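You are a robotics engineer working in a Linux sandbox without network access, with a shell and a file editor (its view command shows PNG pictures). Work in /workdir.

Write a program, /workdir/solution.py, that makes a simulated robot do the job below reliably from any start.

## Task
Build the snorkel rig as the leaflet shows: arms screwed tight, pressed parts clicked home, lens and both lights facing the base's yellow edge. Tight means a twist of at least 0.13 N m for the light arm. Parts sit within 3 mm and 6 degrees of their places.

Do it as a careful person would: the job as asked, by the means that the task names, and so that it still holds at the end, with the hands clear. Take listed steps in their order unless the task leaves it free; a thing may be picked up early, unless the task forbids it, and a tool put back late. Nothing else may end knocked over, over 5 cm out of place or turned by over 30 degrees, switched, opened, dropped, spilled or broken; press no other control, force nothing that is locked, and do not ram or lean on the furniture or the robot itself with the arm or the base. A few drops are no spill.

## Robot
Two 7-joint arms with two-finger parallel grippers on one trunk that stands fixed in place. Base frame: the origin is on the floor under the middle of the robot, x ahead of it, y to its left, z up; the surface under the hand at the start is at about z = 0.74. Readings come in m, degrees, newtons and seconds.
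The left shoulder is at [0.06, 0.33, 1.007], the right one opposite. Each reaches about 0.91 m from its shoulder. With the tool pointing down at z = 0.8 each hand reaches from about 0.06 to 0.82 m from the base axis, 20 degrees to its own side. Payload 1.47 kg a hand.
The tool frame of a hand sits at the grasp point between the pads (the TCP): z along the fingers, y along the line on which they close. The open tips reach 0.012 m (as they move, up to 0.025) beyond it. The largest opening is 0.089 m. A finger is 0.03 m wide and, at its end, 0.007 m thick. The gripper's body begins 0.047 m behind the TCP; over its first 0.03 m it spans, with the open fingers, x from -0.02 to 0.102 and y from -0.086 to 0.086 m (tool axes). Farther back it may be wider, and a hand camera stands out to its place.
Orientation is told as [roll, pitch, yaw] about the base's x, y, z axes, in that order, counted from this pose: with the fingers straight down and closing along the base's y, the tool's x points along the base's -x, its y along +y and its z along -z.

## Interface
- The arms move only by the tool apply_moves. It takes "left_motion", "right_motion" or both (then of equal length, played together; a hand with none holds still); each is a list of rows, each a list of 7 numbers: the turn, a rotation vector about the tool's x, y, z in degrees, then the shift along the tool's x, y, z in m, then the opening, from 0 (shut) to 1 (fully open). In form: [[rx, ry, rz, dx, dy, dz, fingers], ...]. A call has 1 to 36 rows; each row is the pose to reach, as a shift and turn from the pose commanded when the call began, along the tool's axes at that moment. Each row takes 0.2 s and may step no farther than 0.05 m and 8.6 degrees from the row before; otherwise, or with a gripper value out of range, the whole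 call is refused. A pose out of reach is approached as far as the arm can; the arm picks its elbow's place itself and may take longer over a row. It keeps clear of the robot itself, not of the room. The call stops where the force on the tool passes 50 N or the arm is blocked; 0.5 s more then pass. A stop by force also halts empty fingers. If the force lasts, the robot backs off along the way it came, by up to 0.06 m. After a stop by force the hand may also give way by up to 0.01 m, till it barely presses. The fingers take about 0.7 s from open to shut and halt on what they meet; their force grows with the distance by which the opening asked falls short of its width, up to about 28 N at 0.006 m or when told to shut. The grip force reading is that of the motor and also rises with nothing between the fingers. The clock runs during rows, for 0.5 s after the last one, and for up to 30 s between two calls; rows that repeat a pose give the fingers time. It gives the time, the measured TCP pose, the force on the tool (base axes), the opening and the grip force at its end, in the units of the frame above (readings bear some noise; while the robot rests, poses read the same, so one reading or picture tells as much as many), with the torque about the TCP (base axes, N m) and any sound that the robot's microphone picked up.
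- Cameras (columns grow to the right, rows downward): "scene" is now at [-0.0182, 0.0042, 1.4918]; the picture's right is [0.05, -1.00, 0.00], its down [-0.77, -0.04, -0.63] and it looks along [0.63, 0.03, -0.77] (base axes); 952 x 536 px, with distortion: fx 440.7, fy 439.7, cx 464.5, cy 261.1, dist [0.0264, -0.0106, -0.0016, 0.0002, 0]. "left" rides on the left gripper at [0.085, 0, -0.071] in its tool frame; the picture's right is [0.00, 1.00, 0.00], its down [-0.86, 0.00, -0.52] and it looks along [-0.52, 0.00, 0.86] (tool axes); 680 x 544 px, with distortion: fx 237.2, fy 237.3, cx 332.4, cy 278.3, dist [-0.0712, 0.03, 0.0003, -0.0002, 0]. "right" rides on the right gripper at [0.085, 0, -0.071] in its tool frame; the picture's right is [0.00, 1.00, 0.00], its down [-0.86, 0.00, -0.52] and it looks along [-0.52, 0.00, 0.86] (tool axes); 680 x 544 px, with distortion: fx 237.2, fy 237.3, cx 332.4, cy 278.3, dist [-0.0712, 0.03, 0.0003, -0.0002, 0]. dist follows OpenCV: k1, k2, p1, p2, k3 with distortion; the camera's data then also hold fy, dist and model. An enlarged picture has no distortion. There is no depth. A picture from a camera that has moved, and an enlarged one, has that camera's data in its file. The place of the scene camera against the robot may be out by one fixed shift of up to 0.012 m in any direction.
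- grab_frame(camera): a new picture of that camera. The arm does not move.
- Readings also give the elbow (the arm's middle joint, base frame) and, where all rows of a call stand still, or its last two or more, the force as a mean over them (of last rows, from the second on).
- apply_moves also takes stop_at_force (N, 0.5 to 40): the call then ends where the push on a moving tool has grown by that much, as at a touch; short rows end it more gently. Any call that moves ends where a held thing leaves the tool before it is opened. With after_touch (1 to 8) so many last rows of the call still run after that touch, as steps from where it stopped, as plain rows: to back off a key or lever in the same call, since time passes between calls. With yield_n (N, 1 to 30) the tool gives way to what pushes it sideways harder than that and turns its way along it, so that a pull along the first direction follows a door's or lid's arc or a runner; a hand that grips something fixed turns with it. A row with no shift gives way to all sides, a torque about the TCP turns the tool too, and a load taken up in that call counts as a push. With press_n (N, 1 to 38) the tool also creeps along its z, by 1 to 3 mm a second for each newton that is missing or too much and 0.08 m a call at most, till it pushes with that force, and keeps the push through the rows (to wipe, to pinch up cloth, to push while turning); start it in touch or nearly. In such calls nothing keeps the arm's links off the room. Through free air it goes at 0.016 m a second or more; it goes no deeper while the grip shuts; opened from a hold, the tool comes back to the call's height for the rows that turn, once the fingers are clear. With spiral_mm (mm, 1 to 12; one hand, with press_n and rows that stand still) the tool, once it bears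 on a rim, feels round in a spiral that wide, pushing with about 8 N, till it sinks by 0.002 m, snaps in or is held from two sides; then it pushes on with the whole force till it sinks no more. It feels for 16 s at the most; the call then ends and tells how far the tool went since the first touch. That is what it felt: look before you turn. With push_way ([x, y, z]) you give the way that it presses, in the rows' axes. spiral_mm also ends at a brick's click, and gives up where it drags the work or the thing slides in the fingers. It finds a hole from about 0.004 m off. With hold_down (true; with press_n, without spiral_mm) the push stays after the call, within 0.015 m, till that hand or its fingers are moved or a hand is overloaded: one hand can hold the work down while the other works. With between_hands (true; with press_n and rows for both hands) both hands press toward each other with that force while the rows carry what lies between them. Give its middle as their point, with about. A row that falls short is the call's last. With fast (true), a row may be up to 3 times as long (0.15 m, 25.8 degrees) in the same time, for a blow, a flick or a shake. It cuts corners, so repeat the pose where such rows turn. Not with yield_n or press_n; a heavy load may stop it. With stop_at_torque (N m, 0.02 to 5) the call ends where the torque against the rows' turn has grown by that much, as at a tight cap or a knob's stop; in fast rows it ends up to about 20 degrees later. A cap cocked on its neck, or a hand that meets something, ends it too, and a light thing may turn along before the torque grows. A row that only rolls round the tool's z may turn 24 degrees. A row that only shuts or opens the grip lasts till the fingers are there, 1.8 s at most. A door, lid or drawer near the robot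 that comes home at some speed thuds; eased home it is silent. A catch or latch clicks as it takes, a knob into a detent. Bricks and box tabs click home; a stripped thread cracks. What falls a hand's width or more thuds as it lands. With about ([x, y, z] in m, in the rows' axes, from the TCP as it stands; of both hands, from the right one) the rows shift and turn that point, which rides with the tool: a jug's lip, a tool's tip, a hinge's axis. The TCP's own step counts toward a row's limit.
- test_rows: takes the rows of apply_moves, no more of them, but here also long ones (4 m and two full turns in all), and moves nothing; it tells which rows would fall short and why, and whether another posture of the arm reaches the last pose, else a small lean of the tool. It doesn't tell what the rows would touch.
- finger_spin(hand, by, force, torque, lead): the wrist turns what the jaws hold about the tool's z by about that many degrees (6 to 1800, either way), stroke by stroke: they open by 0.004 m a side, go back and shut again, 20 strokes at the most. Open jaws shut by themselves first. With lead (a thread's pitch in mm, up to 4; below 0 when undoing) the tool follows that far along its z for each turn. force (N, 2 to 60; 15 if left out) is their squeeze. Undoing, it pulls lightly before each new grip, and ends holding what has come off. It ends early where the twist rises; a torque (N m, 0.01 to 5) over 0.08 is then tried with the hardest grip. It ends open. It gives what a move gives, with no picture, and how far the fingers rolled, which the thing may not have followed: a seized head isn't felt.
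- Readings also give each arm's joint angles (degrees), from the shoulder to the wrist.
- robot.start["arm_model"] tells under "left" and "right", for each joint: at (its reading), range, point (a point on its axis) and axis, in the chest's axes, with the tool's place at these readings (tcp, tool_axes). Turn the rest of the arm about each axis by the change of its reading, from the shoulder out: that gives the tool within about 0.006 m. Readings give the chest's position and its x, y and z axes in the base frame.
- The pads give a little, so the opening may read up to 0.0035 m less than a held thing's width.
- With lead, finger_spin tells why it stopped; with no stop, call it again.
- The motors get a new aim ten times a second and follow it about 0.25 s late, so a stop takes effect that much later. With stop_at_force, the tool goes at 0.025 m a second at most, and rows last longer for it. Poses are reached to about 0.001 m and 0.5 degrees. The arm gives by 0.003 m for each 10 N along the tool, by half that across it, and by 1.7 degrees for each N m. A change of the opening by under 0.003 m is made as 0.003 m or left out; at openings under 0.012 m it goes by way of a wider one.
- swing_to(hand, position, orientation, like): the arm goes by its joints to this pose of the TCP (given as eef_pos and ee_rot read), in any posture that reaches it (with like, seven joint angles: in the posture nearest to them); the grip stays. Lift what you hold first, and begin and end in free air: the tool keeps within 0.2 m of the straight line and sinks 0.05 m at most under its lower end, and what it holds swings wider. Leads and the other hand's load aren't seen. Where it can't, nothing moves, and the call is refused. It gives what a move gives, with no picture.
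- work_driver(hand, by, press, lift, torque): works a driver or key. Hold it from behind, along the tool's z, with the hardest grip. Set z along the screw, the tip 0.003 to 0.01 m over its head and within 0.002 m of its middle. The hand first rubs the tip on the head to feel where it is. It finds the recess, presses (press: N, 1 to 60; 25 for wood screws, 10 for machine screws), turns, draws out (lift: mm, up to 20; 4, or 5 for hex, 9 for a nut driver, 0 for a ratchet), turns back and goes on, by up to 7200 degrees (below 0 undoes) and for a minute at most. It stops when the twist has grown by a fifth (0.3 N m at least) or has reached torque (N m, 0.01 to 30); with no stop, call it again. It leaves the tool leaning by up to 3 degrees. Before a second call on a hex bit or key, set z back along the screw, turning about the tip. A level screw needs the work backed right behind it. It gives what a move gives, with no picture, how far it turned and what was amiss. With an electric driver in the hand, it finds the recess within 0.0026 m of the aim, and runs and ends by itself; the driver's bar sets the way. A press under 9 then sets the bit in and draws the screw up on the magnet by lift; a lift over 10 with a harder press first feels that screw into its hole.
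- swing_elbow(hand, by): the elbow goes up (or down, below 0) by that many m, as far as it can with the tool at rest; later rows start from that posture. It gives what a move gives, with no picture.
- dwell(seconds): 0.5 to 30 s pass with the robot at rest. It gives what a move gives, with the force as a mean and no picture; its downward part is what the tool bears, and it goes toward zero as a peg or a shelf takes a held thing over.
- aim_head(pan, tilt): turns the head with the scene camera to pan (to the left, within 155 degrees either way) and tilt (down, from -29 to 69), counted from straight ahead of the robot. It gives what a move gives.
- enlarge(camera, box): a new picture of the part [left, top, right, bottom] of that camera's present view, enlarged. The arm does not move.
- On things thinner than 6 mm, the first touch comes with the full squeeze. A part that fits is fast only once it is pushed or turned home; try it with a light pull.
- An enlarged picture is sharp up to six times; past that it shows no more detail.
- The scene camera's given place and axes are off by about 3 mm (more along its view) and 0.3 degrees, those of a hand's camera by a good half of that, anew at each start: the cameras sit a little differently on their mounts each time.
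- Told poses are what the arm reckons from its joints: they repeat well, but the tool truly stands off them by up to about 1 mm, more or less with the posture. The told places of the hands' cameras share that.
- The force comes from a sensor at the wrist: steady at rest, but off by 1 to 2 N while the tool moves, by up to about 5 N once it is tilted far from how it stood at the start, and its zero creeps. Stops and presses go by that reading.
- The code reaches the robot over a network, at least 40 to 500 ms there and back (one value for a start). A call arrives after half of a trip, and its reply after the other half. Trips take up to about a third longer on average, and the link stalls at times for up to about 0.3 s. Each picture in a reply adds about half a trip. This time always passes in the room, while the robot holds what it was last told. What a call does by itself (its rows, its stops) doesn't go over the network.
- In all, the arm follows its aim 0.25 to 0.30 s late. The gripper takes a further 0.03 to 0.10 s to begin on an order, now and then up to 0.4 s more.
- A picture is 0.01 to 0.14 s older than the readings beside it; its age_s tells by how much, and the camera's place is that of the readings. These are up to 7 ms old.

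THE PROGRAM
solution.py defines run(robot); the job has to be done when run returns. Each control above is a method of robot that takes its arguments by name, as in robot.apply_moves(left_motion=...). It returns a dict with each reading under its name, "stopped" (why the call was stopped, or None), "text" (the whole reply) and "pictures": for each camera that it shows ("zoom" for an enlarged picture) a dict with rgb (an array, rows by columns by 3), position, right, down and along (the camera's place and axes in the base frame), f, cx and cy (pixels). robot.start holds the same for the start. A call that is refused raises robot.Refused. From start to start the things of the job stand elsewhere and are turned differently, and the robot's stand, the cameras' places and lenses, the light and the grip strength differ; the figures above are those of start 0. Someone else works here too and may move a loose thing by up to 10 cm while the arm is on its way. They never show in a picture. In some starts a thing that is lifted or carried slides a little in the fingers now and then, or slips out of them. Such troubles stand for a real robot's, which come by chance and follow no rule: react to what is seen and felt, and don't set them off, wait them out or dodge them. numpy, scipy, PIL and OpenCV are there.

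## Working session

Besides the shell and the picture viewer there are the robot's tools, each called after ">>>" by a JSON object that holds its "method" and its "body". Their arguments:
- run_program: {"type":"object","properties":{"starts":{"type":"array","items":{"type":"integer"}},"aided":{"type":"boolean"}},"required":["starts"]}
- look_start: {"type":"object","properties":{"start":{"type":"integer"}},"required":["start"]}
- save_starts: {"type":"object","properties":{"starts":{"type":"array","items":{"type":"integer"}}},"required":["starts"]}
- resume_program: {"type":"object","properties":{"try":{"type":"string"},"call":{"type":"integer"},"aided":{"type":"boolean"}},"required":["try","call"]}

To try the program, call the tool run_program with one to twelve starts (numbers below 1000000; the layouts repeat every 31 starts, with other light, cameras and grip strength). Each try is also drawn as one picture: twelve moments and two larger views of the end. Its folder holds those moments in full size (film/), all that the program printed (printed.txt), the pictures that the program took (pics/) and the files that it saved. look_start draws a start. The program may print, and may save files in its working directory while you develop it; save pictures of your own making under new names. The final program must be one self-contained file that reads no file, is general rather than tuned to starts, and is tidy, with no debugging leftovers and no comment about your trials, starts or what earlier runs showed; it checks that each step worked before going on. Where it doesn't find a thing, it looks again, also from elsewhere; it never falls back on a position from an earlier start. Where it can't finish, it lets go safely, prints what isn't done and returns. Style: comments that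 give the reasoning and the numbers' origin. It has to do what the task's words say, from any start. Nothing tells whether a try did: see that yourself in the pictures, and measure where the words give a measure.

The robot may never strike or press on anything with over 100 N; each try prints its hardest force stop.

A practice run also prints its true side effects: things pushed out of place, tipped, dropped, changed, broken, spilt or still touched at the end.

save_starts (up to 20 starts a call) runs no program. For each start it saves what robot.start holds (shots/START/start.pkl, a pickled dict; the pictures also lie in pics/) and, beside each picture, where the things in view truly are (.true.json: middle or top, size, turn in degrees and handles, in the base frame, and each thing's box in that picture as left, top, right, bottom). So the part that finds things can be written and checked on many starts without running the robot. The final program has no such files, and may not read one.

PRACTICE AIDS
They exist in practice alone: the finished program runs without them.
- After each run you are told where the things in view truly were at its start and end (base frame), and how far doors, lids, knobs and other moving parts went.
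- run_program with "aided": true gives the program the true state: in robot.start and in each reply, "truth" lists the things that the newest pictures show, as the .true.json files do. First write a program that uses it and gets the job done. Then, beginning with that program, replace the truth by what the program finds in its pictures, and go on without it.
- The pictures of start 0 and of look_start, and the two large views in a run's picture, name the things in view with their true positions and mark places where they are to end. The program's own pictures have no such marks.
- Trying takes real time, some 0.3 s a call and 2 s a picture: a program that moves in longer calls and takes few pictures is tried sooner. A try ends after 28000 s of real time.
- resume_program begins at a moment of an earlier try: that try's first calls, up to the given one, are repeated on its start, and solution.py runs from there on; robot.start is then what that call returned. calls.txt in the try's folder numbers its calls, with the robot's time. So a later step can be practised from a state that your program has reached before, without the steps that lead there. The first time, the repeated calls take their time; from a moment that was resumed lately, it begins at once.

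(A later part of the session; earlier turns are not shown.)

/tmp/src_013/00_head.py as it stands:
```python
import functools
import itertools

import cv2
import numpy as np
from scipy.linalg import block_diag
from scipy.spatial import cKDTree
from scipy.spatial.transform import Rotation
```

```bash
cd /workdir && cat src/00_head.py src/10_shapes.py src/15_parts.py
```

```text
import contextlib
import copy
import functools
import itertools
import re

import cv2
import numpy as np
from scipy.spatial import cKDTree
from scipy.spatial.transform import Rotation
# ----------------------------------------------------------------------------------------------
# Rigid poses and shapes
# ----------------------------------------------------------------------------------------------

MM = 1e-3
UP = np.array([0.0, 0.0, 1.0])


def unit(v):
    v = np.asarray(v, float)
    return v / np.maximum(np.linalg.norm(v, axis=-1, keepdims=True), 1e-12)


def turn(axis, degrees):
    return Rotation.from_rotvec(unit(axis) * degrees, degrees=True).as_matrix()


def pose(position=(0, 0, 0), rotation=None):
    T = np.eye(4)
    T[:3, 3] = position
    if rotation is not None:
        T[:3, :3] = rotation
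    return T


def upright(x, y, z, yaw=0.0):
    return pose((x, y, z), turn(UP, yaw))


def inverse(T):
    return pose(-T[:3, :3].T @ T[:3, 3], T[:3, :3].T)


def carry(T, points):
    return np.asarray(points, float) @ T[:3, :3].T + T[:3, 3]


def shifted(T, by):
    return pose(T[:3, 3] + by, T[:3, :3])


def yaw_of(T):
    return np.degrees(np.arctan2(T[1, 0], T[0, 0]))


def lean_of(T):
    return np.degrees(np.arccos(np.clip(T[2, 2], -1, 1)))


def angle_between(A, B):
    return np.degrees(np.arccos(np.clip((np.trace(A[:3, :3].T @ B[:3, :3]) - 1) / 2, -1, 1)))


def distance(A, B):
    return np.linalg.norm(A[:3, 3] - B[:3, 3])


def wrapped(degrees, period=360.0):
    return (degrees + period / 2) % period - period / 2


def first(items):
    return items[0]


def spaced(low, high, step):
    """The middles of equal pieces of low..high that are about one step long."""
    n = max(1, int(round((high - low) / step)))
    return low + (np.arange(n) + 0.5) * (high - low) / n


class Shape:
    """A rigid thing made of boxes and turned pieces (sizes given in mm, kept in m).

    It holds what the rest needs of it: solids (what hides things and what a hand may hit), edge
    samples (to fit its pose in a picture) and coloured skin samples (to find and recognise it).
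    """

    def __init__(self, build, step):
        self.step = step
        self.solids, self.rims, self.barrels, self.patches = [], [], [], []
        build(self)

        def stacked(rows, width, lengths):
            table = np.vstack(rows).astype(float) if rows else np.zeros((0, width))
            table[:, lengths] *= MM
            return table
        self.solids = stacked(self.solids, 7, [0, 1, 2, 3, 4, 5])
        self.rims = stacked(self.rims, 15, [0, 1, 2, 12])
        self.barrels = stacked(self.barrels, 9, [0, 1, 2, 6])
        self.patches = stacked(self.patches, 8, [0, 1, 2])
        self.colours = set(self.patches[:, 6])
        self.hull = np.vstack([self.rims[:, :3] + self.rims[:, 12:13] * self.rims[:, i:i + 3] for i in (6, 9)])
        low, high = self.hull.min(0), self.hull.max(0)
        self.middle, self.top = (low + high) / 2, high[2]
        self.radius = np.linalg.norm(self.hull - self.middle, axis=1).max()

    def _rim(self, points, along, side1, side2, bevel, weight):
        n = len(points)
        self.rims.append(np.c_[points, np.broadcast_to(along, (n, 3)), np.broadcast_to(side1, (n, 3)),
                               np.broadcast_to(side2, (n, 3)), np.tile([bevel, weight, len(self.solids)], (n, 1))])

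    def _patch(self, points, normals, colour):
        if colour:
            n = len(points)
            self.patches.append(np.c_[points, np.broadcast_to(normals, (n, 3)),
                                      np.tile([COLOUR_INDEX[colour], len(self.solids)], (n, 1))])

    def box(self, x, y, z, colour=None, bevel=0.0, weight=1.0):
        low, high = np.sort(np.array([x, y, z], float), axis=1).T
        middle, half, axes = (low + high) / 2, (high - low) / 2, np.eye(3)
        for i in range(3):
            j, k = (i + 1) % 3, (i + 2) % 3
            run = spaced(-half[i] + bevel, half[i] - bevel, self.step)[:, None] * axes[i]
            for sj, sk in itertools.product((-1, 1), repeat=2):
                corner = middle + sj * (half[j] - bevel) * axes[j] + sk * (half[k] - bevel) * axes[k]
                self._rim(corner + run, axes[i], sj * axes[j], sk * axes[k], bevel, weight)
            a, b = np.meshgrid(spaced(-half[j], half[j], 2 * self.step), spaced(-half[k], half[k], 2 * self.step))
            for s in (-1, 1):
                self._patch(middle + s * half[i] * axes[i] + a.reshape(-1, 1) * axes[j] + b.reshape(-1, 1) * axes[k],
                            s * axes[i], colour)
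        self.solids.append([*middle, *half, -1])
        return self

    def turned(self, profile, colour=None, at=(0, 0, 0), axis=2, weight=1.0):
        """profile: (radius, height) corners from the bottom's middle, up the outside, to the top's middle."""
        profile, at, axes = np.array(profile, float), np.array(at, float), np.eye(3)
        w, u, v = axes[axis], axes[(axis + 1) % 3], axes[(axis + 2) % 3]
        edge = np.diff(profile, axis=0)
        normal = unit(np.c_[edge[:, 1], -edge[:, 0]])

        def spokes(radius, step):
            angle = spaced(0, 2 * np.pi, min(step / max(radius, 1e-6), np.pi / 6))[:, None]
            return np.cos(angle) * u + np.sin(angle) * v

        for i in range(1, len(profile) - 1):
            out = spokes(profile[i, 0], self.step)
            self._rim(at + profile[i, 0] * out + profile[i, 1] * w, np.cross(w, out),
                      normal[i - 1, 0] * out + normal[i - 1, 1] * w, normal[i, 0] * out + normal[i, 1] * w, 0.0, weight)
        for i, (start, way) in enumerate(zip(profile, edge)):
            if normal[i, 0] > 0.999:
                run = spaced(start[1], start[1] + way[1], self.step)[:, None]
                self.barrels.append(np.c_[at + run * w, np.tile([*w, start[0], weight, len(self.solids)], (len(run), 1))])
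            if normal[i, 0] > -0.5:
                for t in spaced(0, 1, 2 * self.step / np.linalg.norm(way)):
                    radius, height = start + t * way
                    out = spokes(radius, 2 * self.step)
                    self._patch(at + radius * out + height * w, normal[i, 0] * out + normal[i, 1] * w, colour)
        low, high, radius = profile[:, 1].min(), profile[:, 1].max(), profile[:, 0].max()
        self.solids.append([*(at + w * (low + high) / 2), *(radius * (u + v) + w * (high - low) / 2), axis])
        return self

    def rod(self, radius, z, colour=None, at=(0, 0, 0), axis=2, chamfer=0.0, weight=1.0):
        top = [(radius, z[1] - chamfer), (radius - chamfer, z[1])] if chamfer else [(radius, z[1])]
        return self.turned([(0, z[0]), (radius, z[0]), *top, (0, z[1])], colour, at, axis, weight)

    def hides(self, points, eye, owners=None):
        """Which of the points lie behind one of the solids (their own left out) as seen from eye."""
        ray = eye - points
        hidden = np.zeros(len(points), bool)
        ray = np.where(np.abs(ray) < 1e-9, 1e-9, ray)
        for n, solid in enumerate(self.solids):
            start, half, axis = points - solid[:3], solid[3:6] - 0.15 * MM, int(solid[6])
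            a, b = (-half - start) / ray, (half - start) / ray
            enter, leave = np.minimum(a, b).max(1), np.maximum(a, b).min(1)
            if axis >= 0:
                flat = [i for i in range(3) if i != axis]
                s, r = start[:, flat], ray[:, flat]
                rr, sr = (r * r).sum(1), (s * r).sum(1)
                square = sr * sr - rr * ((s * s).sum(1) - half[flat[0]] ** 2)
                root = np.sqrt(np.maximum(square, 0))
                enter, leave = np.maximum(enter, (-sr - root) / rr), np.minimum(leave, (-sr + root) / rr)
            hit = (leave > np.maximum(enter, 0)) & (enter < 1)
            hidden |= hit if owners is None else hit & (owners != n)
        return hidden

    def gap(self, points):
        """Distance from each point to the nearest solid; below 0 inside."""
        best = np.full(len(points), np.inf)
        for solid in self.solids:
            d, axis = np.abs(points - solid[:3]), int(solid[6])
            if axis >= 0:
                i, j = (axis + 1) % 3, (axis + 2) % 3
                d = np.c_[np.hypot(d[:, i], d[:, j]) - solid[3 + i], d[:, axis] - solid[3 + axis]]
            else:
                d = d - solid[3:6]
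            best = np.minimum(best, np.linalg.norm(np.maximum(d, 0), axis=1) + np.minimum(d.max(1), 0))
        return best

    def edges(self, eye):
        """Edge samples that face the eye: points, tangents, weights, outward ways (0 at creases), owners."""
        core, along, side1, side2 = (self.rims[:, i:i + 3] for i in (0, 3, 6, 9))
        bevel, weight, owner = self.rims[:, 12:].T
        sight = unit(eye - core)
        front1, front2 = (side1 * sight).sum(1) > 0.03, (side2 * sight).sum(1) > 0.03
        between = unit(side1 + side2)
        across = unit(np.cross(along, sight))
        across *= np.sign((across * between).sum(1))[:, None]
        crease = front1 & front2
        points = core + bevel[:, None] * np.where(crease[:, None], between, across)
        # A crease is only a change of shade spread over the bevel, so it counts less than an outline.
        parts = [(points, along, weight * np.where(crease, 0.35, 1.0), across * ~crease[:, None], owner)]
        parts[0] = tuple(a[(front1 | front2) & (weight > 0)] for a in parts[0])
        barrels = self.barrels[self.barrels[:, 7] > 0]
        core, along, radius = barrels[:, :3], barrels[:, 3:6], barrels[:, 6:7]
        sight = eye - core
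        sight -= along * (sight * along).sum(1, keepdims=True)
        sine = np.minimum(radius / np.maximum(np.linalg.norm(sight, axis=1, keepdims=True), 1e-9), 1)
        for s in (-1, 1):
            out = unit(sight) * sine + s * np.cross(along, unit(sight)) * np.sqrt(1 - sine ** 2)
            parts.append(tuple(a[sine[:, 0] < 0.9] for a in (core + radius * out, along, barrels[:, 7], out, barrels[:, 8])))
        return [np.concatenate(column) for column in zip(*parts)]

    def seen_edges(self, eye):
        *columns, owner = self.edges(eye)
        free = ~self.hides(columns[0], eye, owner)
        return [column[free] for column in columns]

    def seen_skin(self, eye):
        """Skin samples in sight: points, colour numbers and how squarely each faces the eye."""
        facing = (self.patches[:, 3:6] * unit(eye - self.patches[:, :3])).sum(1)
        skin, facing = self.patches[facing > 0.15], facing[facing > 0.15]
        free = ~self.hides(skin[:, :3], eye, skin[:, 7])
        return skin[free, :3], skin[free, 6].astype(int), facing[free]


def hidden_by(things, points, eye):
    """Which points (base frame) lie behind any of these (shape, pose) pairs."""
    hidden = np.zeros(len(points), bool)
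    ray = eye - points
    for shape, T in things:
        offset = carry(T, shape.middle) - points
        t = np.clip((offset * ray).sum(1) / (ray * ray).sum(1), 0, 1)
        near = (np.linalg.norm(offset - t[:, None] * ray, axis=1) < shape.radius) & ~hidden
        if near.any():
            back = inverse(T)
            hidden[near] = shape.hides(carry(back, points[near]), carry(back, eye))
    return hidden
# ----------------------------------------------------------------------------------------------
# The parts of the kit
#
# Sizes are in mm, measured on the kit with the hand cameras. Each part's frame stands on its
# bottom with z up, x along the base and -y toward the yellow edge, as the leaflet has it.
# ----------------------------------------------------------------------------------------------

# Hue and its tolerance (degrees), then the ranges of saturation and value, measured on the kit
# with each camera's colours scaled so that the green table reads TABLE_RGB. The greys have no hue:
# they are told from the table by their tint and from each other mostly by their outlines.
TABLE_RGB = np.array([146.0, 160.0, 140.0])
COLOURS = {
    "orange": (24, 7, (0.80, 1.0), (0.15, 1.0)),
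    "wood": (26, 7, (0.45, 0.76), (0.15, 0.8)),
    "red": (4, 11, (0.45, 1.0), (0.15, 1.0)),
    "yellow": (47, 7, (0.50, 1.0), (0.25, 1.0)),
    "green": (88, 10, (0.38, 1.0), (0.20, 1.0)),
    "teal": (173, 18, (0.38, 1.0), (0.10, 0.8)),
    "blue": (213, 12, (0.45, 1.0), (0.10, 1.0)),
    "purple": (280, 18, (0.27, 1.0), (0.10, 0.9)),
    "black": (0, 180, (0.0, 1.0), (0.0, 0.20)),
    "slate": (0, 180, (0.0, 0.25), (0.08, 0.40)),
    "steel": (0, 180, (0.0, 0.24), (0.2, 1.0)),
    "clear": (0, 180, (0.0, 0.16), (0.28, 0.65)),
    "white": (0, 180, (0.0, 0.17), (0.36, 1.0)),
}
COLOUR_INDEX = {name: i for i, name in enumerate(COLOURS)}


def base_shape(s):
    s.box((-125, 125), (-40, 40), (0, 10), "slate", 1.5).box((-70, 70), (-42, -35.5), (4.7, 10.2), "yellow", 0.3)
    for side in (-1, 1):
        s.rod(5, (10, 100), "steel", (100 * side, 0, 0)).rod(4, (100, 114), "steel", (100 * side, 0, 0), chamfer=1.15)
        s.box((44.2 * side, 47.2 * side), (-20.2, 20.2), (8, 17), "steel", 0.3)
    s.box((-47.2, 47.2), (20.2, 23.2), (8, 17), "steel", 0.3)
    for x in ((-47.2, -32.5), (16.5, 47.2)):
        s.box(x, (-23.2, -20.2), (8, 17), "steel", 0.3)


def housing_shape(s):
    for side in (-1, 1):
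        s.box((-43, 43), (19 * side, 15.8 * side), (0, 42), "clear", 0.4)
        s.box((43 * side, 39.8 * side), (-15.8, 15.8), (0, 42), "clear", 0.4)
        s.box((-8 + 21.4 * side, -8 + 19.2 * side), (-32, -19), (0, 30), "black", 0.3)
        for y in ((-32, -29.6), (-23.6, -19)):
            s.box((-8 + 14.5 * side, -8 + 19.2 * side), y, (0, 30), "black", 0.3)
    s.box((23.85, 26.5), (-15.8, 15.8), (3.2, 40), "clear", 0.4)
    s.box((-39.8, 39.8), (-15.8, 15.8), (0, 3.2), "clear", weight=0)
    s.box((-27.2, 11.2), (-32, -19), (0, 3.2), "black", 0.3)
    s.rod(14.2, (-23.5, -19), None, (-8, 0, 21), axis=1, weight=0.3)


def camera_shape(s):
    s.box((-31, 31), (-12.1, 15), (0, 52), "white", 2.9)
    s.rod(5, (51, 52.4), "red", (18, 1.5, 0)).rod(11.3, (-14.6, -11), "black", (1.5, 0, 20), axis=1)
    s.box((-25, 25), (14, 15.2), (8, 44), "black", weight=0.3)


def cartridge_shape(s):
    s.box((-6, 6), (-14.5, 14.5), (0, 52), "purple", 1.2)


def lid_shape(s):
    s.box((-46.7, 46.7), (-22.7, 22.7), (0, 22.8), "teal", 1.0)
    s.box((-21.5, 21.5), (-11.6, 11.6), (22, 25.7), "black", 0.3)


def filter_shape(s):
    s.box((-17.5, 17.5), (-2.55, 2.55), (0, 35.3), "red", 0.5).box((-10.5, 10.5), (-2.45, 2.45), (34.5, 68), "red", 0.5)


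def grip_shape(s):
    s.turned([(0, 0), (13.6, 0), (15, 1.4), (15, 84.6), (5.4, 84.6), (0, 84.6)], "blue")


def bar_shape(s):
    s.box((-116, 116), (-14, 14), (0, 8), "steel", 0.7).rod(4.9, (8, 17), "steel", chamfer=0.8)
    for x in (-100, 100):
        s.rod(5.9, (7.9, 8.05), None, (x, 0, 0))


def arm_shape(s):
    s.rod(13, (0, 15.5)).rod(7.87, (15.5, 103.1), "black").rod(5, (103.1, 114.2), "steel", chamfer=1.2)


def float_shape(s):
    s.turned([(0, 0), (22, 0), (23, 1), (23, 41), (22, 42), (9.8, 42), (8.6, 40.8), (0, 40.8)], "orange")


def level_shape(s):
    s.rod(13.2, (0, 6.6), "black").rod(13.1, (6.6, 15), "green").rod(13.2, (15, 16.35)).rod(11, (16.3, 16.5), "green")


def light_shape(s):
    barrel = [(0, -30.5), (14.4, -30.5), (16, -29), (16, 28), (13, 31), (0, 31)]
    s.turned(barrel, "yellow", (0, 0, 29), axis=1).rod(16.4, (-29, -16), "black", (0, 0, 29), axis=1)
    s.rod(11, (0, 20), "black")


def stand_shape(s):
    s.box((-35, 35), (-25, 25), (0, 16), "wood", 0.5)


def board_shape(s):
    s.box((-70, 70), (-98, 98), (0, 12), "wood", 1.0)


def rest_shape(s):
    s.box((-59, 59), (-11, 11), (0, 4), "wood")
    for x in (-65, 65):
        s.box((x - 6, x + 6), (-25, 25), (0, 14), "wood", 0.5)


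def leaflet_shape(s):
    s.box((-210, 210), (0, 3), (0, 300), "white")


def tip_reach(width):
    """How far the fingertips stand beyond the TCP at an opening, as felt on the table."""
    return np.interp(width / MM, (30, 45, 60, 75, 89), (24.6, 23.4, 21, 17.2, 12)) * MM


@functools.cache
def finger_shape(opening):
    """Both fingers in the tool frame at an opening in whole mm, as the hand cameras show them on average:
    pad, plate and rib, whose edges are exact, and the links behind them, which only hide things."""
    half, tip = opening / 2, tip_reach(opening * MM) / MM - 1.4

    def build(s):
        for side in (-1, 1):
            s.box((-14.5, 14.8), (side * half, side * (half + 2.6)), (tip - 36, tip + 0.1), None, 0.3)
            s.box((-14.7, 15.3), (side * (half + 2.4), side * (half + 7.6)), (tip - 39, tip - 0.1), None, 0.5)
            s.box((-8, 8.2), (side * (half + 7), side * (half + 13.7)), (tip - 39, tip - 6), None, 0.3)
            s.box((-15, 15), (side * (half + 2), side * (half + 40)), (tip - 70, tip - 32), weight=0)
    return Shape(build, 1.0)


@functools.cache
def gripper_shape(opening):
    """The room that a hand takes up in its tool frame at an opening in whole mm, measured in the head camera.

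    All but the fingers is drawn some 5 mm too large, since it is known less well.
    """
    half, tip = opening / 2, tip_reach(opening * MM) / MM
    elbow, elbow_z = 57 + 0.41 * opening, -33 - 0.33 * opening

    def build(s):
        for side in (-1, 1):
            s.box((-15, 15), (side * half, side * (half + 7.5)), (tip - 39, tip))
            s.box((-8, 8), (side * (half + 7), side * (half + 13.5)), (tip - 55, tip - 8))
            s.box((-15, 15), (side * half, side * (half + 17)), (tip - 58, tip - 37))
            s.box((-12, 12), (side * (half + 15), side * (half + elbow + 15) / 2), (-90, tip - 42))
            s.box((-12, 12), (side * 40, side * elbow), (-100, (tip - 42 + elbow_z) / 2))
        s.box((-30, 30), (-55, 55), (-80, -44)).box((-59, 42), (-55, 55), (-135, -75))
        s.box((68, 114), (-20, 20), (-105, -55)).box((30, 95), (-20, 20), (-128, -85))
        s.rod(60, (-310, -130))
    return Shape(build, 200.0)


X, Y, Z = np.eye(3)
BLOCK_SIDES = (Y, -Y, X, -X, Z)
DEPTHS = np.array([5.5, 8.5, 11.5, 16, 22, 30, 42]) * MM  # how far the tips may pass over a face
HAND_EYE = np.array([0.085, 0, -0.071])  # a hand's camera in its tool frame, by the robot's description


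def resting(down):
    """The rotation that lays a part with this direction of its own pointing down."""
    return Rotation.align_vectors([-UP], [unit(down)])[0].as_matrix()


class Kind:
    """One sort of thing: its shapes, the colour to seek it by, the ways it can lie and be held.

    period is the turn about its z after which it is the same again (0 if round); a tube is also the
    same upside down. usual and fallen name its own directions that may point down as it is laid out,
    and after a fall; it is put down only in a stable way. raised is how high its holder stands it; an
    askew kind seldom lies level; a soft one gives in the jaws; from the blind side its turn can't be told.
    A pinch is a closing axis and the block (x, y, z ranges) between the two faces that the pads
    may press on; on a round part these faces are lines. The first pinch is the best.
    """

    def __init__(self, name, build, colour, count=1, period=360, usual=(-Z,), fallen=(), stable=(), pinches=(),
                 raised=0.0, tube=False, askew=False, soft=False, blind=(0, 0, 0)):
        self.name, self.colour, self.count, self.period = name, colour, count, period
        self.raised, self.askew, self.soft = raised * MM, askew, soft
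        self.usual, self.fallen = [resting(d) for d in usual], [resting(d) for d in fallen]
        self.stable = [resting(d) for d in stable] or self.usual + self.fallen
        self.tumbled = [resting(turn(UP, round_about) @ turn(Y, over) @ -Z) for over in range(22, 90 if tube else 180, 22)
                        for round_about in spaced(0, period, 25 / np.sin(np.radians(over)))]
        self.shape = Shape(build, 2.0 if name != "leaflet" else 8.0)
        self.rough = Shape(build, min(max(3.0, self.shape.radius / MM / 20), 8.0))
        self.cloud = np.vstack([self.rough.hull[::2], self.rough.patches[:, :3]])
        self.spins = [pose(rotation=turn(UP, angle)) for angle in range(0, 360, period or 15)]
        self.alike = self.spins + [pose((0, 0, self.shape.top), turn(X, 180)) @ spin for spin in self.spins if tube]
        self.grasps = [(T, width, firmness, rank + 3 * (unit(carry(T, HAND_EYE) - self.shape.middle) @ blind > 0.85))
                       for rank, pinch in enumerate(pinches) for T, width, firmness in self.grasps_on(*pinch)]

    @staticmethod
    def grasps_on(axis, *block):
        """(tool pose in the part's frame, width, firmness) for every way round to pinch this block.

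        Firmness is the depth of the grip. On a mere stub it counts half, and the stub may also
        lie near a corner of the pads, which lets a leaning hand reach down to it. A plate that
        lies flat is taken by its edges with those corners, which end 1.4 mm over the table.
        """
        low, high = np.array(block, float).T * MM
        middle, size = (low + high) / 2, high - low
        face = np.stack(np.meshgrid(*np.linspace(low, high, 25).T), -1).reshape(-1, 3) - middle
        width, stub, plate = size @ axis, size.max() < 0.012, axis[1] == 0 and 0 < size[1] < 6 * MM
        for closing, angle in itertools.product((axis, -axis), range(0, 360, 10)):
            along = turn(closing, angle) @ (Y if axis[2] else -Z)
            across = np.cross(closing, along)
            axes, tips = np.c_[across, closing, along], along * tip_reach(width)
            for aside in (-0.01, 0, 0.01) if stub else (0,):
                covered = face[np.abs(face @ across - aside) < 0.012] @ along
                for depth in DEPTHS[DEPTHS < np.ptp(covered) + 0.012]:
                    tcp = middle + across * aside + along * (covered.min() + depth) - tips
                    yield pose(tcp, axes), width, min(depth, 6 * MM) / 2 if stub else depth
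            if plate and abs(along[1]) > 0.5:
                down = Y * np.sign(along[1])
                corner = 0.015 * across * np.sign(round(across @ down, 3))
                yield pose(middle + down * (size[1] / 2 - 1.4 * MM) - corner - tips, axes), width, 3 * MM

    def nearest_alike(self, T, other):
        """Of the poses that leave the thing as it is at T, the one that is turned least from another."""
        return min((T @ same for same in self.alike), key=lambda P: angle_between(P, other))

    def lying(self, rotation, x, y, floor):
        """Its pose with this rotation and its middle over (x, y), resting on a level floor."""
        lowest = (self.shape.hull @ rotation[2]).min()
        middle = rotation @ self.shape.middle
        return pose((x - middle[0], y - middle[1], floor - lowest), rotation)

    def all_yaws(self, rotations, place, floor, step=None):
        """Poses at a place for these rotations, by default in steps that move its ends by some 5 mm."""
        step = step or np.clip(np.degrees(5 * MM / self.shape.radius), 3, 10)
        return [self.lying(turn(UP, yaw) @ R, *place[:2], floor) for R in rotations
                for yaw in np.arange(0, max(self.period, 1) if abs(R[2, 2]) > 0.999 else 360, step)]


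def round_pinch(radius, z):
    return [(Y, (0, 0), (-radius, radius), z)]


# In the order in which they are sought: plain and large things first, so that the greys are
# looked for only where nothing else explains the picture.
KINDS = {kind.name: kind for kind in (
    Kind("leaflet", leaflet_shape, "white", usual=[turn(X, 30) @ -Z]),
    Kind("base", base_shape, "slate"),
    Kind("float", float_shape, "orange", 4, 0, fallen=[X], pinches=round_pinch(23, (0, 42)), tube=True),
    Kind("grip", grip_shape, "blue", 2, 0, fallen=[X], pinches=round_pinch(14.9, (0, 84.6)), tube=True, soft=True),
    Kind("lid", lid_shape, "teal", 1, 180, fallen=(Z, Y, X),
         pinches=[(Y, (-45, 45), (-22.7, 22.7), (0, 23)), (Z, (-45, 45), (-22, 22), (0, 25))]),
    Kind("cartridge", cartridge_shape, "purple", 1, 180, fallen=(X, Y),
         pinches=[(axis, (-6, 6), (-14.5, 14.5), (0, 52)) for axis in (X, Y)]),
    Kind("level", level_shape, "green", 1, 0, fallen=(X, Z), pinches=round_pinch(13, (0, 17))),
    # A light rests on its barrel and its socket, 80 degrees over, unless it leans on something.
    Kind("light", light_shape, "yellow", 2, usual=[turn(Y, a) @ -Z for a in (80, -80, 55, -55, 105, -105)],
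         fallen=(-Z, Y, -Y), pinches=[(Y, (-9, 9), (-31, 31), (20, 38)), (X, (-16, 16), (-14, 27), (29, 29))],
         stable=(-Z, turn(Y, 80) @ -Z, turn(Y, -80) @ -Z), askew=True, blind=Z),
    Kind("filter", filter_shape, "red", 1, 180, fallen=[Y], raised=6,
         pinches=[(axis, (-10.6, 10.6), (-2.45, 2.45), (38, 68)) for axis in (Y, X)]),
    Kind("board", board_shape, "wood", 1, 180),
    Kind("stand", stand_shape, "wood", 1, 180),
    Kind("rest", rest_shape, "wood", 1, 180),
    Kind("arm", arm_shape, "black", 2, 0, fallen=[turn(Y, -3.4) @ X], raised=12, pinches=round_pinch(7.8, (20, 104))),
    # The bar may lie with one edge on a block of its rest.
    Kind("bar", bar_shape, "steel", 1, 180, usual=(-Z, turn(X, 16) @ -Z), fallen=(Y, turn(Y, 4.4) @ Z), stable=[-Z],
         askew=True, pinches=[(Y, (-15, 15), (-14, 14), (0, 8)), (X, (-4.9, 4.9), (0, 0), (8, 17))]),
    Kind("camera", camera_shape, "white", fallen=BLOCK_SIDES,
         pinches=[(axis, (-31, 31), (-15, 15), (0, 52)) for axis in (Y, X)], stable=(-Z, Y, X, -X)),
    # The housing is held across the cartridge's compartment, where the filter holder leaves it bare.
    Kind("housing", housing_shape, "clear", fallen=BLOCK_SIDES,
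         pinches=[(Y, (19, 43), (-19, 19), (0, 42)), (Z, (19, 43), (-19, 19), (0, 42))], stable=(-Z, Y, X, -X)),
)}


class Seat:
    """Where a part belongs on the base (mm), and how it goes there.

    It slides the last travel mm in or on the receiver, an earlier seat's part or else the base, and
    then rests, is pressed or is screwed. The receiver's edges within span mm of the mouths (in the
    part's frame) are what the hand aims by. lean is the hand's lean that costs as much as a limit.
    """

    def __init__(self, name, place, travel, span, receiver=None, fixing=None, lean=18.0, mouths=None):
        self.kind, self.place, self.receiver = KINDS[name], pose(np.array(place) * MM), receiver
        self.travel, self.span, self.fixing, self.lean = travel * MM, span * MM, fixing, lean
        self.mouths = np.array(mouths or [(0, 0, travel)]) * MM
        self.thing = None

    def pose(self, bench):
        """Its pose in the room, by where the receiver actually sits."""
        if self.receiver is None:
            return bench.base.pose @ self.place
        return self.receiver.thing.pose @ inverse(self.receiver.place) @ self.place

    def zone(self, bench):
        return carry(self.pose(bench), self.mouths), self.span

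    def rise(self, bench, T):
        """How far over this seat a part at T is, if it is in line with it by the job's 3 mm and 6 degrees."""
        home = self.pose(bench)
        T = self.kind.nearest_alike(T, home)
        shift = (T - home)[:3, 3]
        turned = angle_between(home, T) if self.kind.period else lean_of(T)
        return shift[2] if np.hypot(*shift[:2]) < 3 * MM and turned < 6 else np.inf


def leaflet_seats():
    """The seats of the leaflet's steps 2 to 10, in its order."""
    posts = (-100, 100)
    housing = Seat("housing", (0, 0, 11), 6, 60, fixing="press")
    bar = Seat("bar", (0, 0, 95.5), 18.5, 25, mouths=[(x, 0, 18.5) for x in posts])
    arms = [Seat("arm", (x, 0, 104), 10, 25, fixing="screw", lean=0.5) for x in posts]
    return [
        housing,
        Seat("cartridge", (33.15, 0, 14.8), 38.5, 35, housing),
        Seat("camera", (-8, 0, 14.8), 38.5, 45, housing),
        Seat("lid", (0, 0, 47.2), 20, 55, housing, "press"),
        Seat("filter", (-8, -26.6, 14.4), 56, 32, housing, mouths=[(0, 0, 27)]),
        *(Seat("grip", (x, 0, 11), 103, 30) for x in posts),
        bar,
        *arms,
        *(Seat("float", (x, 0, z), 218 - z, 40, arm) for z in (120, 162) for x, arm in zip(posts, arms)),
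        Seat("level", (0, 0, 104), 8.5, 30, bar, "press"),
        *(Seat("light", (x, 0, 207.5), 10.7, 20, arm, "press", lean=32) for x, arm in zip(posts, arms)),
    ]
```

```bash
cd /workdir && cat src/40_plan.py src/30_hand.py
```

```text
# ----------------------------------------------------------------------------------------------
# Planning: where a hand fits, by which way it gets there, and which grasps take a part home
# ----------------------------------------------------------------------------------------------

STEEPEST = 56  # degrees of lean; beyond it the wrist comes down among the things on the table
STANDOFF = 0.06  # a hand looks at a part from this far back along its fingers
LIFT = 0.035  # clears the holders' pegs and slot, and the things' own neighbours
JAW_ROOM = 0.018  # the jaws open this much wider than a part to come over it
RELEASE = 0.009  # and this much to let it go
RELAY_COST = 4.0  # of putting a part down and taking it anew, on the scale of Hand.effort


def clearance(hand, T, width, cloud, load=None):
    """The least gap, up to 30 mm, between the cloud or the table and a hand at T with its load."""
    most = 0.03
    local = carry(inverse(T), cloud)
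    near = local[(np.abs(local - (0.03, 0, -0.14)) < (0.125, 0.13, 0.2)).all(1)]
    gripper = gripper_shape(round(min(width, WIDEST) / MM))
    gaps = [gripper.gap(near).min(initial=most), carry(T, gripper.hull)[:, 2].min() - TABLE_Z]
    # The elbow rides above the line from the shoulder, so a 75 mm sleeve round that line holds the forearm.
    wrist = hand.wrist(T[:3, 3], T[:3, 2])
    way, high = hand.shoulder - wrist, cloud[cloud[:, 2] > min(wrist[2], hand.shoulder[2]) - 0.11] - wrist
    along = np.clip(high @ way / (way @ way), 0, 1)[:, None]
    gaps.append(np.linalg.norm(high - along * way, axis=1).min(initial=1.0) - 0.075)
    if load:
        shape, held = load
        local = carry(inverse(held), local)
        near = local[np.linalg.norm(local - shape.middle, axis=1) < shape.radius + most]
        gaps += [shape.gap(near).min(initial=most), carry(T @ held, shape.hull)[:, 2].min() - TABLE_Z]
    return min(gaps)


def backed(T, by):
    return T @ pose((0, 0, -by))


def find_way(hand, goal, cloud):
    """Poses, a row apart, that take a hand to the goal by the lowest way that leaves 20 mm of room.

    Failing that it is the roomiest way, and None if each would come within 4 mm of something.
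    """
    start, width, load = hand.aim, hand.opening, hand.held and (hand.held.kind.rough, hand.hold)

    def via(T, z, other=None):
        place = T[:3, 3] if other is None else other
        T = pose((*place[:2], max(z, T[2, 3])), T[:3, :3])
        for _ in range(30):
            if np.isfinite(hand.effort(T, rolls=False)):
                break
            T = shifted(T, 0.01 * unit((hand.shoulder - T[:3, 3]) * (1, 1, 0)))
        return T

    def ways():
        yield [goal]
        heights = np.arange(min(start[2, 3], goal[2, 3]) + 0.03, 1.2, 0.04)
        for z in heights:
            yield [via(start, z), goal]
            yield [via(goal, z), goal]
            yield [via(start, z), via(goal, z), goal]
        for z, x, y in itertools.product(heights[::2], (0.32, 0.45), (0.2, 0.4, 0.0)):
            yield [via(start, z), via(goal, z, (x, hand.side * y)), via(goal, z), goal]

    ends = [min(0.02, clearance(hand, T, width, cloud, load) - MM) for T in (start, goal)]
    best = (-np.inf, None)
    for corners in ways():
        worst = np.inf
        for T in hand.steps(corners, 0.015, 6.0):
            # Near either end there can be no more room than the end itself has.
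            asked = min(0.02, *(room + 0.25 * distance(T, end) for room, end in zip(ends, (start, goal))))
            gap = clearance(hand, T, width, cloud, load) if np.isfinite(hand.effort(T, 0.004, False)) else -1
            worst = min(worst, gap - asked if gap > min(asked, 4 * MM) else -np.inf)
            if worst <= best[0]:
                break
        if worst > best[0]:
            best = (worst, corners)
        if worst >= 0:
            break
    return best[1] and hand.steps(best[1])


class Route:
    """The cheapest chain of grasps that takes a part from where it is to one of its seats.

    Each link is one hand with one grasp. Between links the part rests on a free spot of the table,
    which lets it change hands, come into easy reach or be turned over by up to twice STEEPEST.
    All poses are first costed by reach alone; only those on the best chain are checked for room,
    and the chain is sought anew till all of it has been checked.

    It gives hand, grasp (the tool in the part's frame), width, start (the part's pose, spun to
    suit), end (where that grasp takes it) and final (whether that is a seat).
    """

    def __init__(self, bench, hands, thing, seat, holder=None, barred=()):
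        kind = self.kind = thing.kind
        self.hands, self.seat, self.cloud = hands, seat, bench.cloud(thing)
        grasps = ([(inverse(holder.hold), holder.width, holder.firmness, 0)] if holder else []) + kind.grasps
        self.tools, self.widths, self.firmness, self.ranks = (np.array(column) for column in zip(*grasps))
        starts = [] if holder else [thing.pose @ same for same in kind.alike]
        seats = [seat.pose(bench) @ spin for spin in kind.spins] if seat else []
        rests = [T for spot in bench.free_spots(thing) for T in kind.all_yaws(kind.stable, spot, TABLE_Z, 30)]
        groups = [[T @ spin for spin in kind.spins if abs((T @ spin)[2, 1]) < 0.1 or kind.period] for T in rests]
        self.poses = np.array([*starts, *seats, *itertools.chain(*groups)])
        self.first_seat, self.first_rest = len(starts), len(starts) + len(seats)
        self.node = np.repeat(np.arange(len(groups)), [len(group) for group in groups])
        self.cost = self.costs()
        self.checked = np.zeros(self.cost.shape, bool)
        for hand, T in barred:
            self.bar(hand, T)
        self.found = self.solve(holder)

    def costs(self):
        """cost[pose, hand, grasp] from lean, reach, the wrist's turn and the table alone."""
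        cost = np.full((len(self.poses), len(self.hands), len(self.tools)), np.inf)
        p, g = np.nonzero(-self.poses[:, 2, :3] @ self.tools[:, :3, 2].T > np.cos(np.radians(STEEPEST)))
        tools = self.poses[p] @ self.tools[g]
        tips = tools[:, 2, 3] + tools[:, 2, 2] * tip_reach(self.widths[g])
        low = tips - 0.015 * np.abs(tools[:, 2, 0]) - (self.widths[g] / 2 + 0.012) * np.abs(tools[:, 2, 1])
        seated = (p >= self.first_seat) & (p < self.first_rest)
        lean = np.degrees(np.arccos(np.clip(-tools[:, 2, 2], -1, 1)))
        easy = self.seat.lean if self.seat else 1
        # A shallow grip lets a part swivel; a leaning hand is worse at a seat than over the table.
        own = 0.008 / self.firmness[g] + 0.5 * self.ranks[g] + (lean / np.where(seated, easy, 45)) ** 2
        own[(low < TABLE_Z + 1.2 * MM) | seated & ((lean > 1.8 * easy + 3) | (self.firmness[g] < 5 * MM))] = np.inf
        raised = tools.copy()
        raised[:, 2, 3] += np.where(seated, self.seat.travel + 0.02 if self.seat else 0, LIFT)
        for h, hand in enumerate(self.hands):
            cost[p, h, g] = own + np.max([hand.effort(T) for T in (tools, raised, backed(tools, STANDOFF))], 0)
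        return cost

    def bar(self, hand, T):
        """Rules out tool poses close to one that failed."""
        tools = self.poses[:, None] @ self.tools
        close = (np.linalg.norm(tools[..., :3, 3] - T[:3, 3], axis=-1) < 0.03) \
            & ((tools[..., :3, :3] * T[:3, :3]).sum((-1, -2)) > 1 + 2 * np.cos(np.radians(22)))
        self.cost[:, self.hands.index(hand)][close] = np.inf

    def crowding(self, p, h, g):
        """What it costs that a hand has little room at this pose; infinite if it has none."""
        hand, part, width = self.hands[h], self.poses[p], self.widths[g]
        T = part @ self.tools[g]
        own = carry(part, self.kind.cloud)
        if clearance(hand, T, width + RELEASE, own) < 0.5 * MM:
            return np.inf
        if self.first_seat <= p < self.first_rest:
            tests = [(T, width), (T, width + RELEASE), (backed(T, 0.03), width + RELEASE),
                     (shifted(T, self.seat.travel / 2 * UP), width)]
            least, ample = 1.2 * MM, 1.2 * MM
        else:
            if p >= self.first_rest and self.kind.rough.gap(carry(inverse(part), self.cloud)).min() < 0.02:
                return np.inf
            tests = [(backed(T, by), width + JAW_ROOM) for by in (0, 0.025, STANDOFF)] + [(shifted(T, LIFT * UP), width)]
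            least, ample = 1.2 * MM, 8 * MM
        gap = np.inf
        for T, opening in tests:
            gap = min(gap, clearance(hand, T, opening, self.cloud))
            if gap < least:
                return np.inf
        return 1.5 * max(0.0, 1 - gap / ample)

    def chain(self, holder):
        """The best chain by the present costs, as (pose, hand, grasp) numbers for each taking and leaving."""
        starts, seats, rests = np.split(self.cost, [self.first_seat, self.first_rest])
        bounds = np.flatnonzero(np.diff(self.node, prepend=-1))
        nodes = np.minimum.reduceat(rests, bounds) if len(rests) else rests
        taking = starts.min(0, initial=np.inf)
        if holder:
            taking[self.hands.index(holder), 0] = 0.0
        # leaving[k]: the cost from holding the part in some grasp on, with k more rests on the way.
        leaving, onward = [seats.min(0, initial=np.inf)], [None]
        for k in range(4):
            onward.append(RELAY_COST + (nodes + leaving[k]).min((1, 2)) if self.seat or k else np.zeros(len(nodes)))
            leaving.append((nodes + onward[-1][:, None, None]).min(0, initial=np.inf))
            totals = [(taking + cost).min() for cost in leaving]
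            if min(totals) < RELAY_COST * (k + 2):
                break
        k = int(np.argmin(totals))
        if not np.isfinite(totals[k]):
            return None
        h, g = np.unravel_index((taking + leaving[k]).argmin(), taking.shape)
        links = [] if holder else [(starts[:, h, g].argmin(), h, g)]
        while k > 0:
            node = (nodes[:, h, g] + onward[k]).argmin()
            rows = self.first_rest + np.flatnonzero(self.node == node)
            links.append((rows[self.cost[rows, h, g].argmin()], h, g))
            k -= 1
            if not self.seat and k == 0:
                return links
            h, g = np.unravel_index((nodes[node] + leaving[k]).argmin(), taking.shape)
            links.append((rows[self.cost[rows, h, g].argmin()], h, g))
        return [*links, (self.first_seat + seats[:, h, g].argmin(), h, g)]

    def solve(self, holder):
        while links := self.chain(holder):
            unchecked = [link for link in links if not self.checked[link]]
            for link in unchecked:
                self.cost[link] += self.crowding(*link)
                self.checked[link] = True
            if not unchecked:
                p, h, g = links[0 if holder else 1]
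                self.hand, self.grasp = self.hands[h], self.tools[g]
                self.width, self.firm = self.widths[g], self.firmness[g]
                self.start, self.end, self.final = self.poses[links[0][0]], self.poses[p], p < self.first_rest
                return True
        return False
# ----------------------------------------------------------------------------------------------
# The hands
# ----------------------------------------------------------------------------------------------

HANGING = np.diag([-1.0, 1.0, -1.0])  # the tool's axes at roll = pitch = yaw = 0
WIDEST = 0.089
MOST_ROWS = 36
HOME_JOINTS = np.array([-140.0, 55, 145, 127, -30, 100, 35])  # elbow up and out, each joint well inside its range
GIVE = np.array([0.15, 0.15, 0.3]) * MM  # for each newton, along the tool's axes, as the robot's description has it
THREAD_LEAD = 1.25  # mm a turn, as on the posts' 8 mm threads
TWIST = 0.19  # N m: safely over the 0.13 asked for, and under what the pads can hold


class Trouble(Exception):
    """A move didn't do what it should; the table is looked over and the step is taken up again."""


def tool_axes(yaw, lean=(0.0, 0.0)):
    """The tool turned by yaw about the vertical, then leaned by a level rotation vector (degrees)."""
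    return Rotation.from_rotvec([*lean, 0], degrees=True).as_matrix() @ turn(UP, yaw) @ HANGING


def yaw_and_lean(T):
    axis = np.cross(-UP, T[:3, 2])
    lean = unit(axis) * np.degrees(np.arctan2(np.linalg.norm(axis), -T[2, 2]))
    return yaw_of(Rotation.from_rotvec(-lean, degrees=True).as_matrix() @ T[:3, :3] @ HANGING), lean[:2]


class Hand:
    """One arm with its gripper: keeps the readings and turns wanted poses into rows."""

    def __init__(self, robot, name):
        self.robot, self.name = robot, name
        self.side = 1 if name == "left" else -1
        self.shoulder = np.array([0.06, 0.33 * self.side, 1.007])
        self.clicked = False
        self.read(robot.start)
        # The commanded pose. The arm follows it more closely than the readings' noise of 0.3 mm.
        self.aim = self.pose
        self.unloaded = self.force
        self.fingers = 1.0
        self.held = self.hold = None  # the thing in the jaws, and its pose in the tool's frame
        self.width = self.firmness = None  # of that grasp
        # Out to its own side, where neither the hand nor the arm hides the table from the head.
        self.home = pose((0.32, 0.53 * self.side, 1.1), tool_axes(180 + 40 * self.side))
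        self.camera = HandCamera(self)

    def read(self, reply):
        def value(key):
            return np.array(reply[f"{self.name}_{key}"], float)
        axes = Rotation.from_euler("xyz", value("ee_rot"), degrees=True).as_matrix() @ HANGING
        self.pose = pose(value("eef_pos"), axes)
        self.force, self.opening, self.joints = value("wrist_force"), float(value("opening")), value("joint angles")
        self.clicked |= bool(re.search("snap|click", str(reply.get("heard"))))
        return reply

    def wrist(self, tcp, along):
        """Where the forearm ends: 0.247 m up the tool and 0.076 m aside, by robot.start["arm_model"]."""
        axle = tcp - 0.247 * along
        inward = self.shoulder - axle
        return axle + 0.076 * unit(inward - along * (inward * along).sum(-1, keepdims=True))

    def effort(self, T, slack=0.0, rolls=True):
        """How awkward tool poses are for this arm: about 0 at ease, 1 near a limit, infinite beyond.

        Upper arm and forearm make 0.648 m; the last joint ends with the camera toward the forearm.
        """
        tcp, along, camera = T[..., :3, 3], T[..., :3, 2], T[..., :3, 0]
        arm = self.wrist(tcp, along) - self.shoulder
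        stretch, arm = np.linalg.norm(arm, axis=-1), unit(arm)
        bend = (arm * along).sum(-1)
        roll = np.degrees(np.arccos(np.clip((unit(arm - along * bend[..., None]) * camera).sum(-1), -1, 1))) * rolls
        beyond = (stretch > 0.638 + slack) | (stretch < 0.17 - slack) | (roll > 150)
        return np.where(beyond, np.inf, np.maximum(0, (stretch - 0.54) / 0.09) ** 2 + (roll / 150) ** 4 + 0.1 * roll / 150)

    def bearing(self, position):
        return np.degrees(np.arctan2(position[1] - self.shoulder[1], position[0] - self.shoulder[0]))

    def roll(self, T):
        """The wrist's turn for a pose, 0 with the camera straight away from the shoulder.

        The last joint ends at 175 degrees either way, so no move may take this through 180.
        """
        return wrapped(yaw_and_lean(T)[0] - self.bearing(T[:3, 3]) - 180)

    def present_roll(self):
        roll = self.roll(self.aim)
        return roll - 360 * np.round((roll - self.side * self.joints[6]) / 360)

    def steps(self, poses, metres=0.048, degrees=8.0):
        """Poses a row apart along straight lines from the present aim through these poses."""
        here, roll, out = self.aim, self.present_roll(), []
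        for there in poses:
            lean, next_lean = yaw_and_lean(here)[1], yaw_and_lean(there)[1]
            next_roll = self.roll(there)
            if abs(wrapped(next_roll - roll)) < 25 and abs(roll + wrapped(next_roll - roll)) < 205:
                next_roll = roll + wrapped(next_roll - roll)
            yaw = roll + self.bearing(here[:3, 3]) + 180
            spin = next_roll + self.bearing(there[:3, 3]) + 180 - yaw
            swing = abs(spin) + np.linalg.norm(next_lean - lean)
            n = int(np.ceil(max(distance(here, there) / metres, swing / degrees, 1)))
            out += [pose(here[:3, 3] + (there[:3, 3] - here[:3, 3]) * t, tool_axes(yaw + spin * t, lean + (next_lean - lean) * t))
                    for t in np.arange(1, n + 1) / n]
            here, roll = there, next_roll
        return out

    def rows(self, poses):
        moves = [inverse(self.aim) @ T for T in poses]
        return [[*map(float, Rotation.from_matrix(M[:3, :3]).as_rotvec(degrees=True)), *map(float, M[:3, 3]), self.fingers]
                for M in moves]

    def reaches(self, poses):
        """Whether the arm, from its present posture, could follow these poses to within 8 mm and 3 degrees."""
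        poses = poses[::-1][::-(-len(poses) // MOST_ROWS)][::-1]
        text = self.robot.test_rows(**{f"{self.name}_motion": self.rows(poses)})["text"]
        return all(float(metres) < 0.008 and float(degrees) < 3
                   for metres, degrees in re.findall(r"short by ([\d.]+) m and ([\d.]+) degrees", text))

    def play(self, poses, **options):
        """Plays poses as rows; gives why the arm stopped, or None. Jaws that close right up have lost their part."""
        stopped = None
        for i in range(0, len(poses), MOST_ROWS):
            chunk = poses[i:i + MOST_ROWS]
            stopped = self.read(self.robot.apply_moves(**{f"{self.name}_motion": self.rows(chunk)}, **options))["stopped"]
            self.aim = self.pose if stopped else chunk[-1]
            if self.held and self.opening < 0.5 * self.width:
                thing, self.held = self.held, None
                thing.last = self.pose[:3, 3]
                raise Trouble(f"the {thing.kind.name} slipped out of the hand")
            if stopped:
                break
        return stopped

    def follow(self, poses):
        """Goes through free air by poses a row apart and comes to rest; tells whether it got there.

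        An arm that falls short doesn't stop the call, so only the readings tell.
        """
        for i in range(0, len(poses), MOST_ROWS - 1):
            stretch = poses[i:i + MOST_ROWS - 1]
            for attempt in itertools.count():
                if self.play([*stretch, stretch[-1]]):
                    raise Trouble(f"the {self.name} hand was stopped on its way")
                if distance(self.pose, self.aim) < 2 * MM and angle_between(self.pose, self.aim) < 1.5:
                    break
                self.aim = self.pose
                stretch = self.steps(stretch[-1:])
                if attempt == 2 or len(stretch) > 4:
                    return False
        return True

    def move(self, *poses, metres=0.048):
        if not self.follow(self.steps(poses, metres)):
            raise Trouble(f"the {self.name} arm doesn't reach")

    def feel(self, by, metres=0.002, force=4):
        """Shifts straight by a vector till the hand touches something; tells whether it did.

        A stop comes 0.25 s late, so at 2 mm a row a touch of 4 N peaks at some 12 N.
        """
        start, n = self.aim, max(1, int(np.ceil(np.linalg.norm(by) / metres)))
        stopped = self.play([shifted(start, by * t) for t in np.arange(1, n + 1) / n], stop_at_force=force)
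        if stopped and "row's line" in stopped:
            self.aim = shifted(start, unit(by) * (unit(by) @ (self.pose - start)[:3, 3]))
        return bool(stopped)

    def grope(self, by, metres):
        """As feel, but a touch counts only if it comes again, since the force reading jitters on the move."""
        goal = self.aim[:3, 3] + by
        for attempt in range(4):
            before = self.aim
            if not self.feel(goal - before[:3, 3], 0.002 if attempt % 2 else metres):
                return False
            if attempt and distance(before, self.aim) < 1.2 * MM:
                break
        return True

    def load(self):
        return self.force - self.unloaded

    def bear(self, push):
        """One step toward pushing straight down with this force.

        A plain push would also shove sideways by half as much, since the arm gives unevenly.
        """
        axes = self.aim[:3, :3]
        self.play([shifted(self.aim, axes @ (GIVE * ((self.load() - push * UP) @ axes)))] * 2)

    def set_opening(self, width):
        fingers = float(np.clip(width / WIDEST, 0, 1))
        if fingers != self.fingers or abs(width - self.opening) > 3 * MM:
            self.fingers = fingers
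            self.play([self.aim])

    def swing_home(self):
        """Goes home by the joints, which also undoes a posture that has drifted toward their limits."""
        angles = Rotation.from_matrix(self.home[:3, :3] @ HANGING).as_euler("xyz", degrees=True)
        with contextlib.suppress(self.robot.Refused):
            self.read(self.robot.swing_to(hand=self.name, position=self.home[:3, 3].tolist(),
                                          orientation=angles.tolist(), like=HOME_JOINTS.tolist()))
            self.aim = self.pose
        if distance(self.aim, self.home) > 0.02:
            self.move(self.home)

    def spin(self, degrees):
        """Turns what the jaws hold on its thread by up to so many degrees; tells whether it came tight."""
        reply = self.read(self.robot.finger_spin(hand=self.name, by=degrees, lead=np.copysign(THREAD_LEAD, degrees),
                                                 torque=TWIST))
        self.aim = self.pose
        return "torque" in str(reply["stopped"])
```

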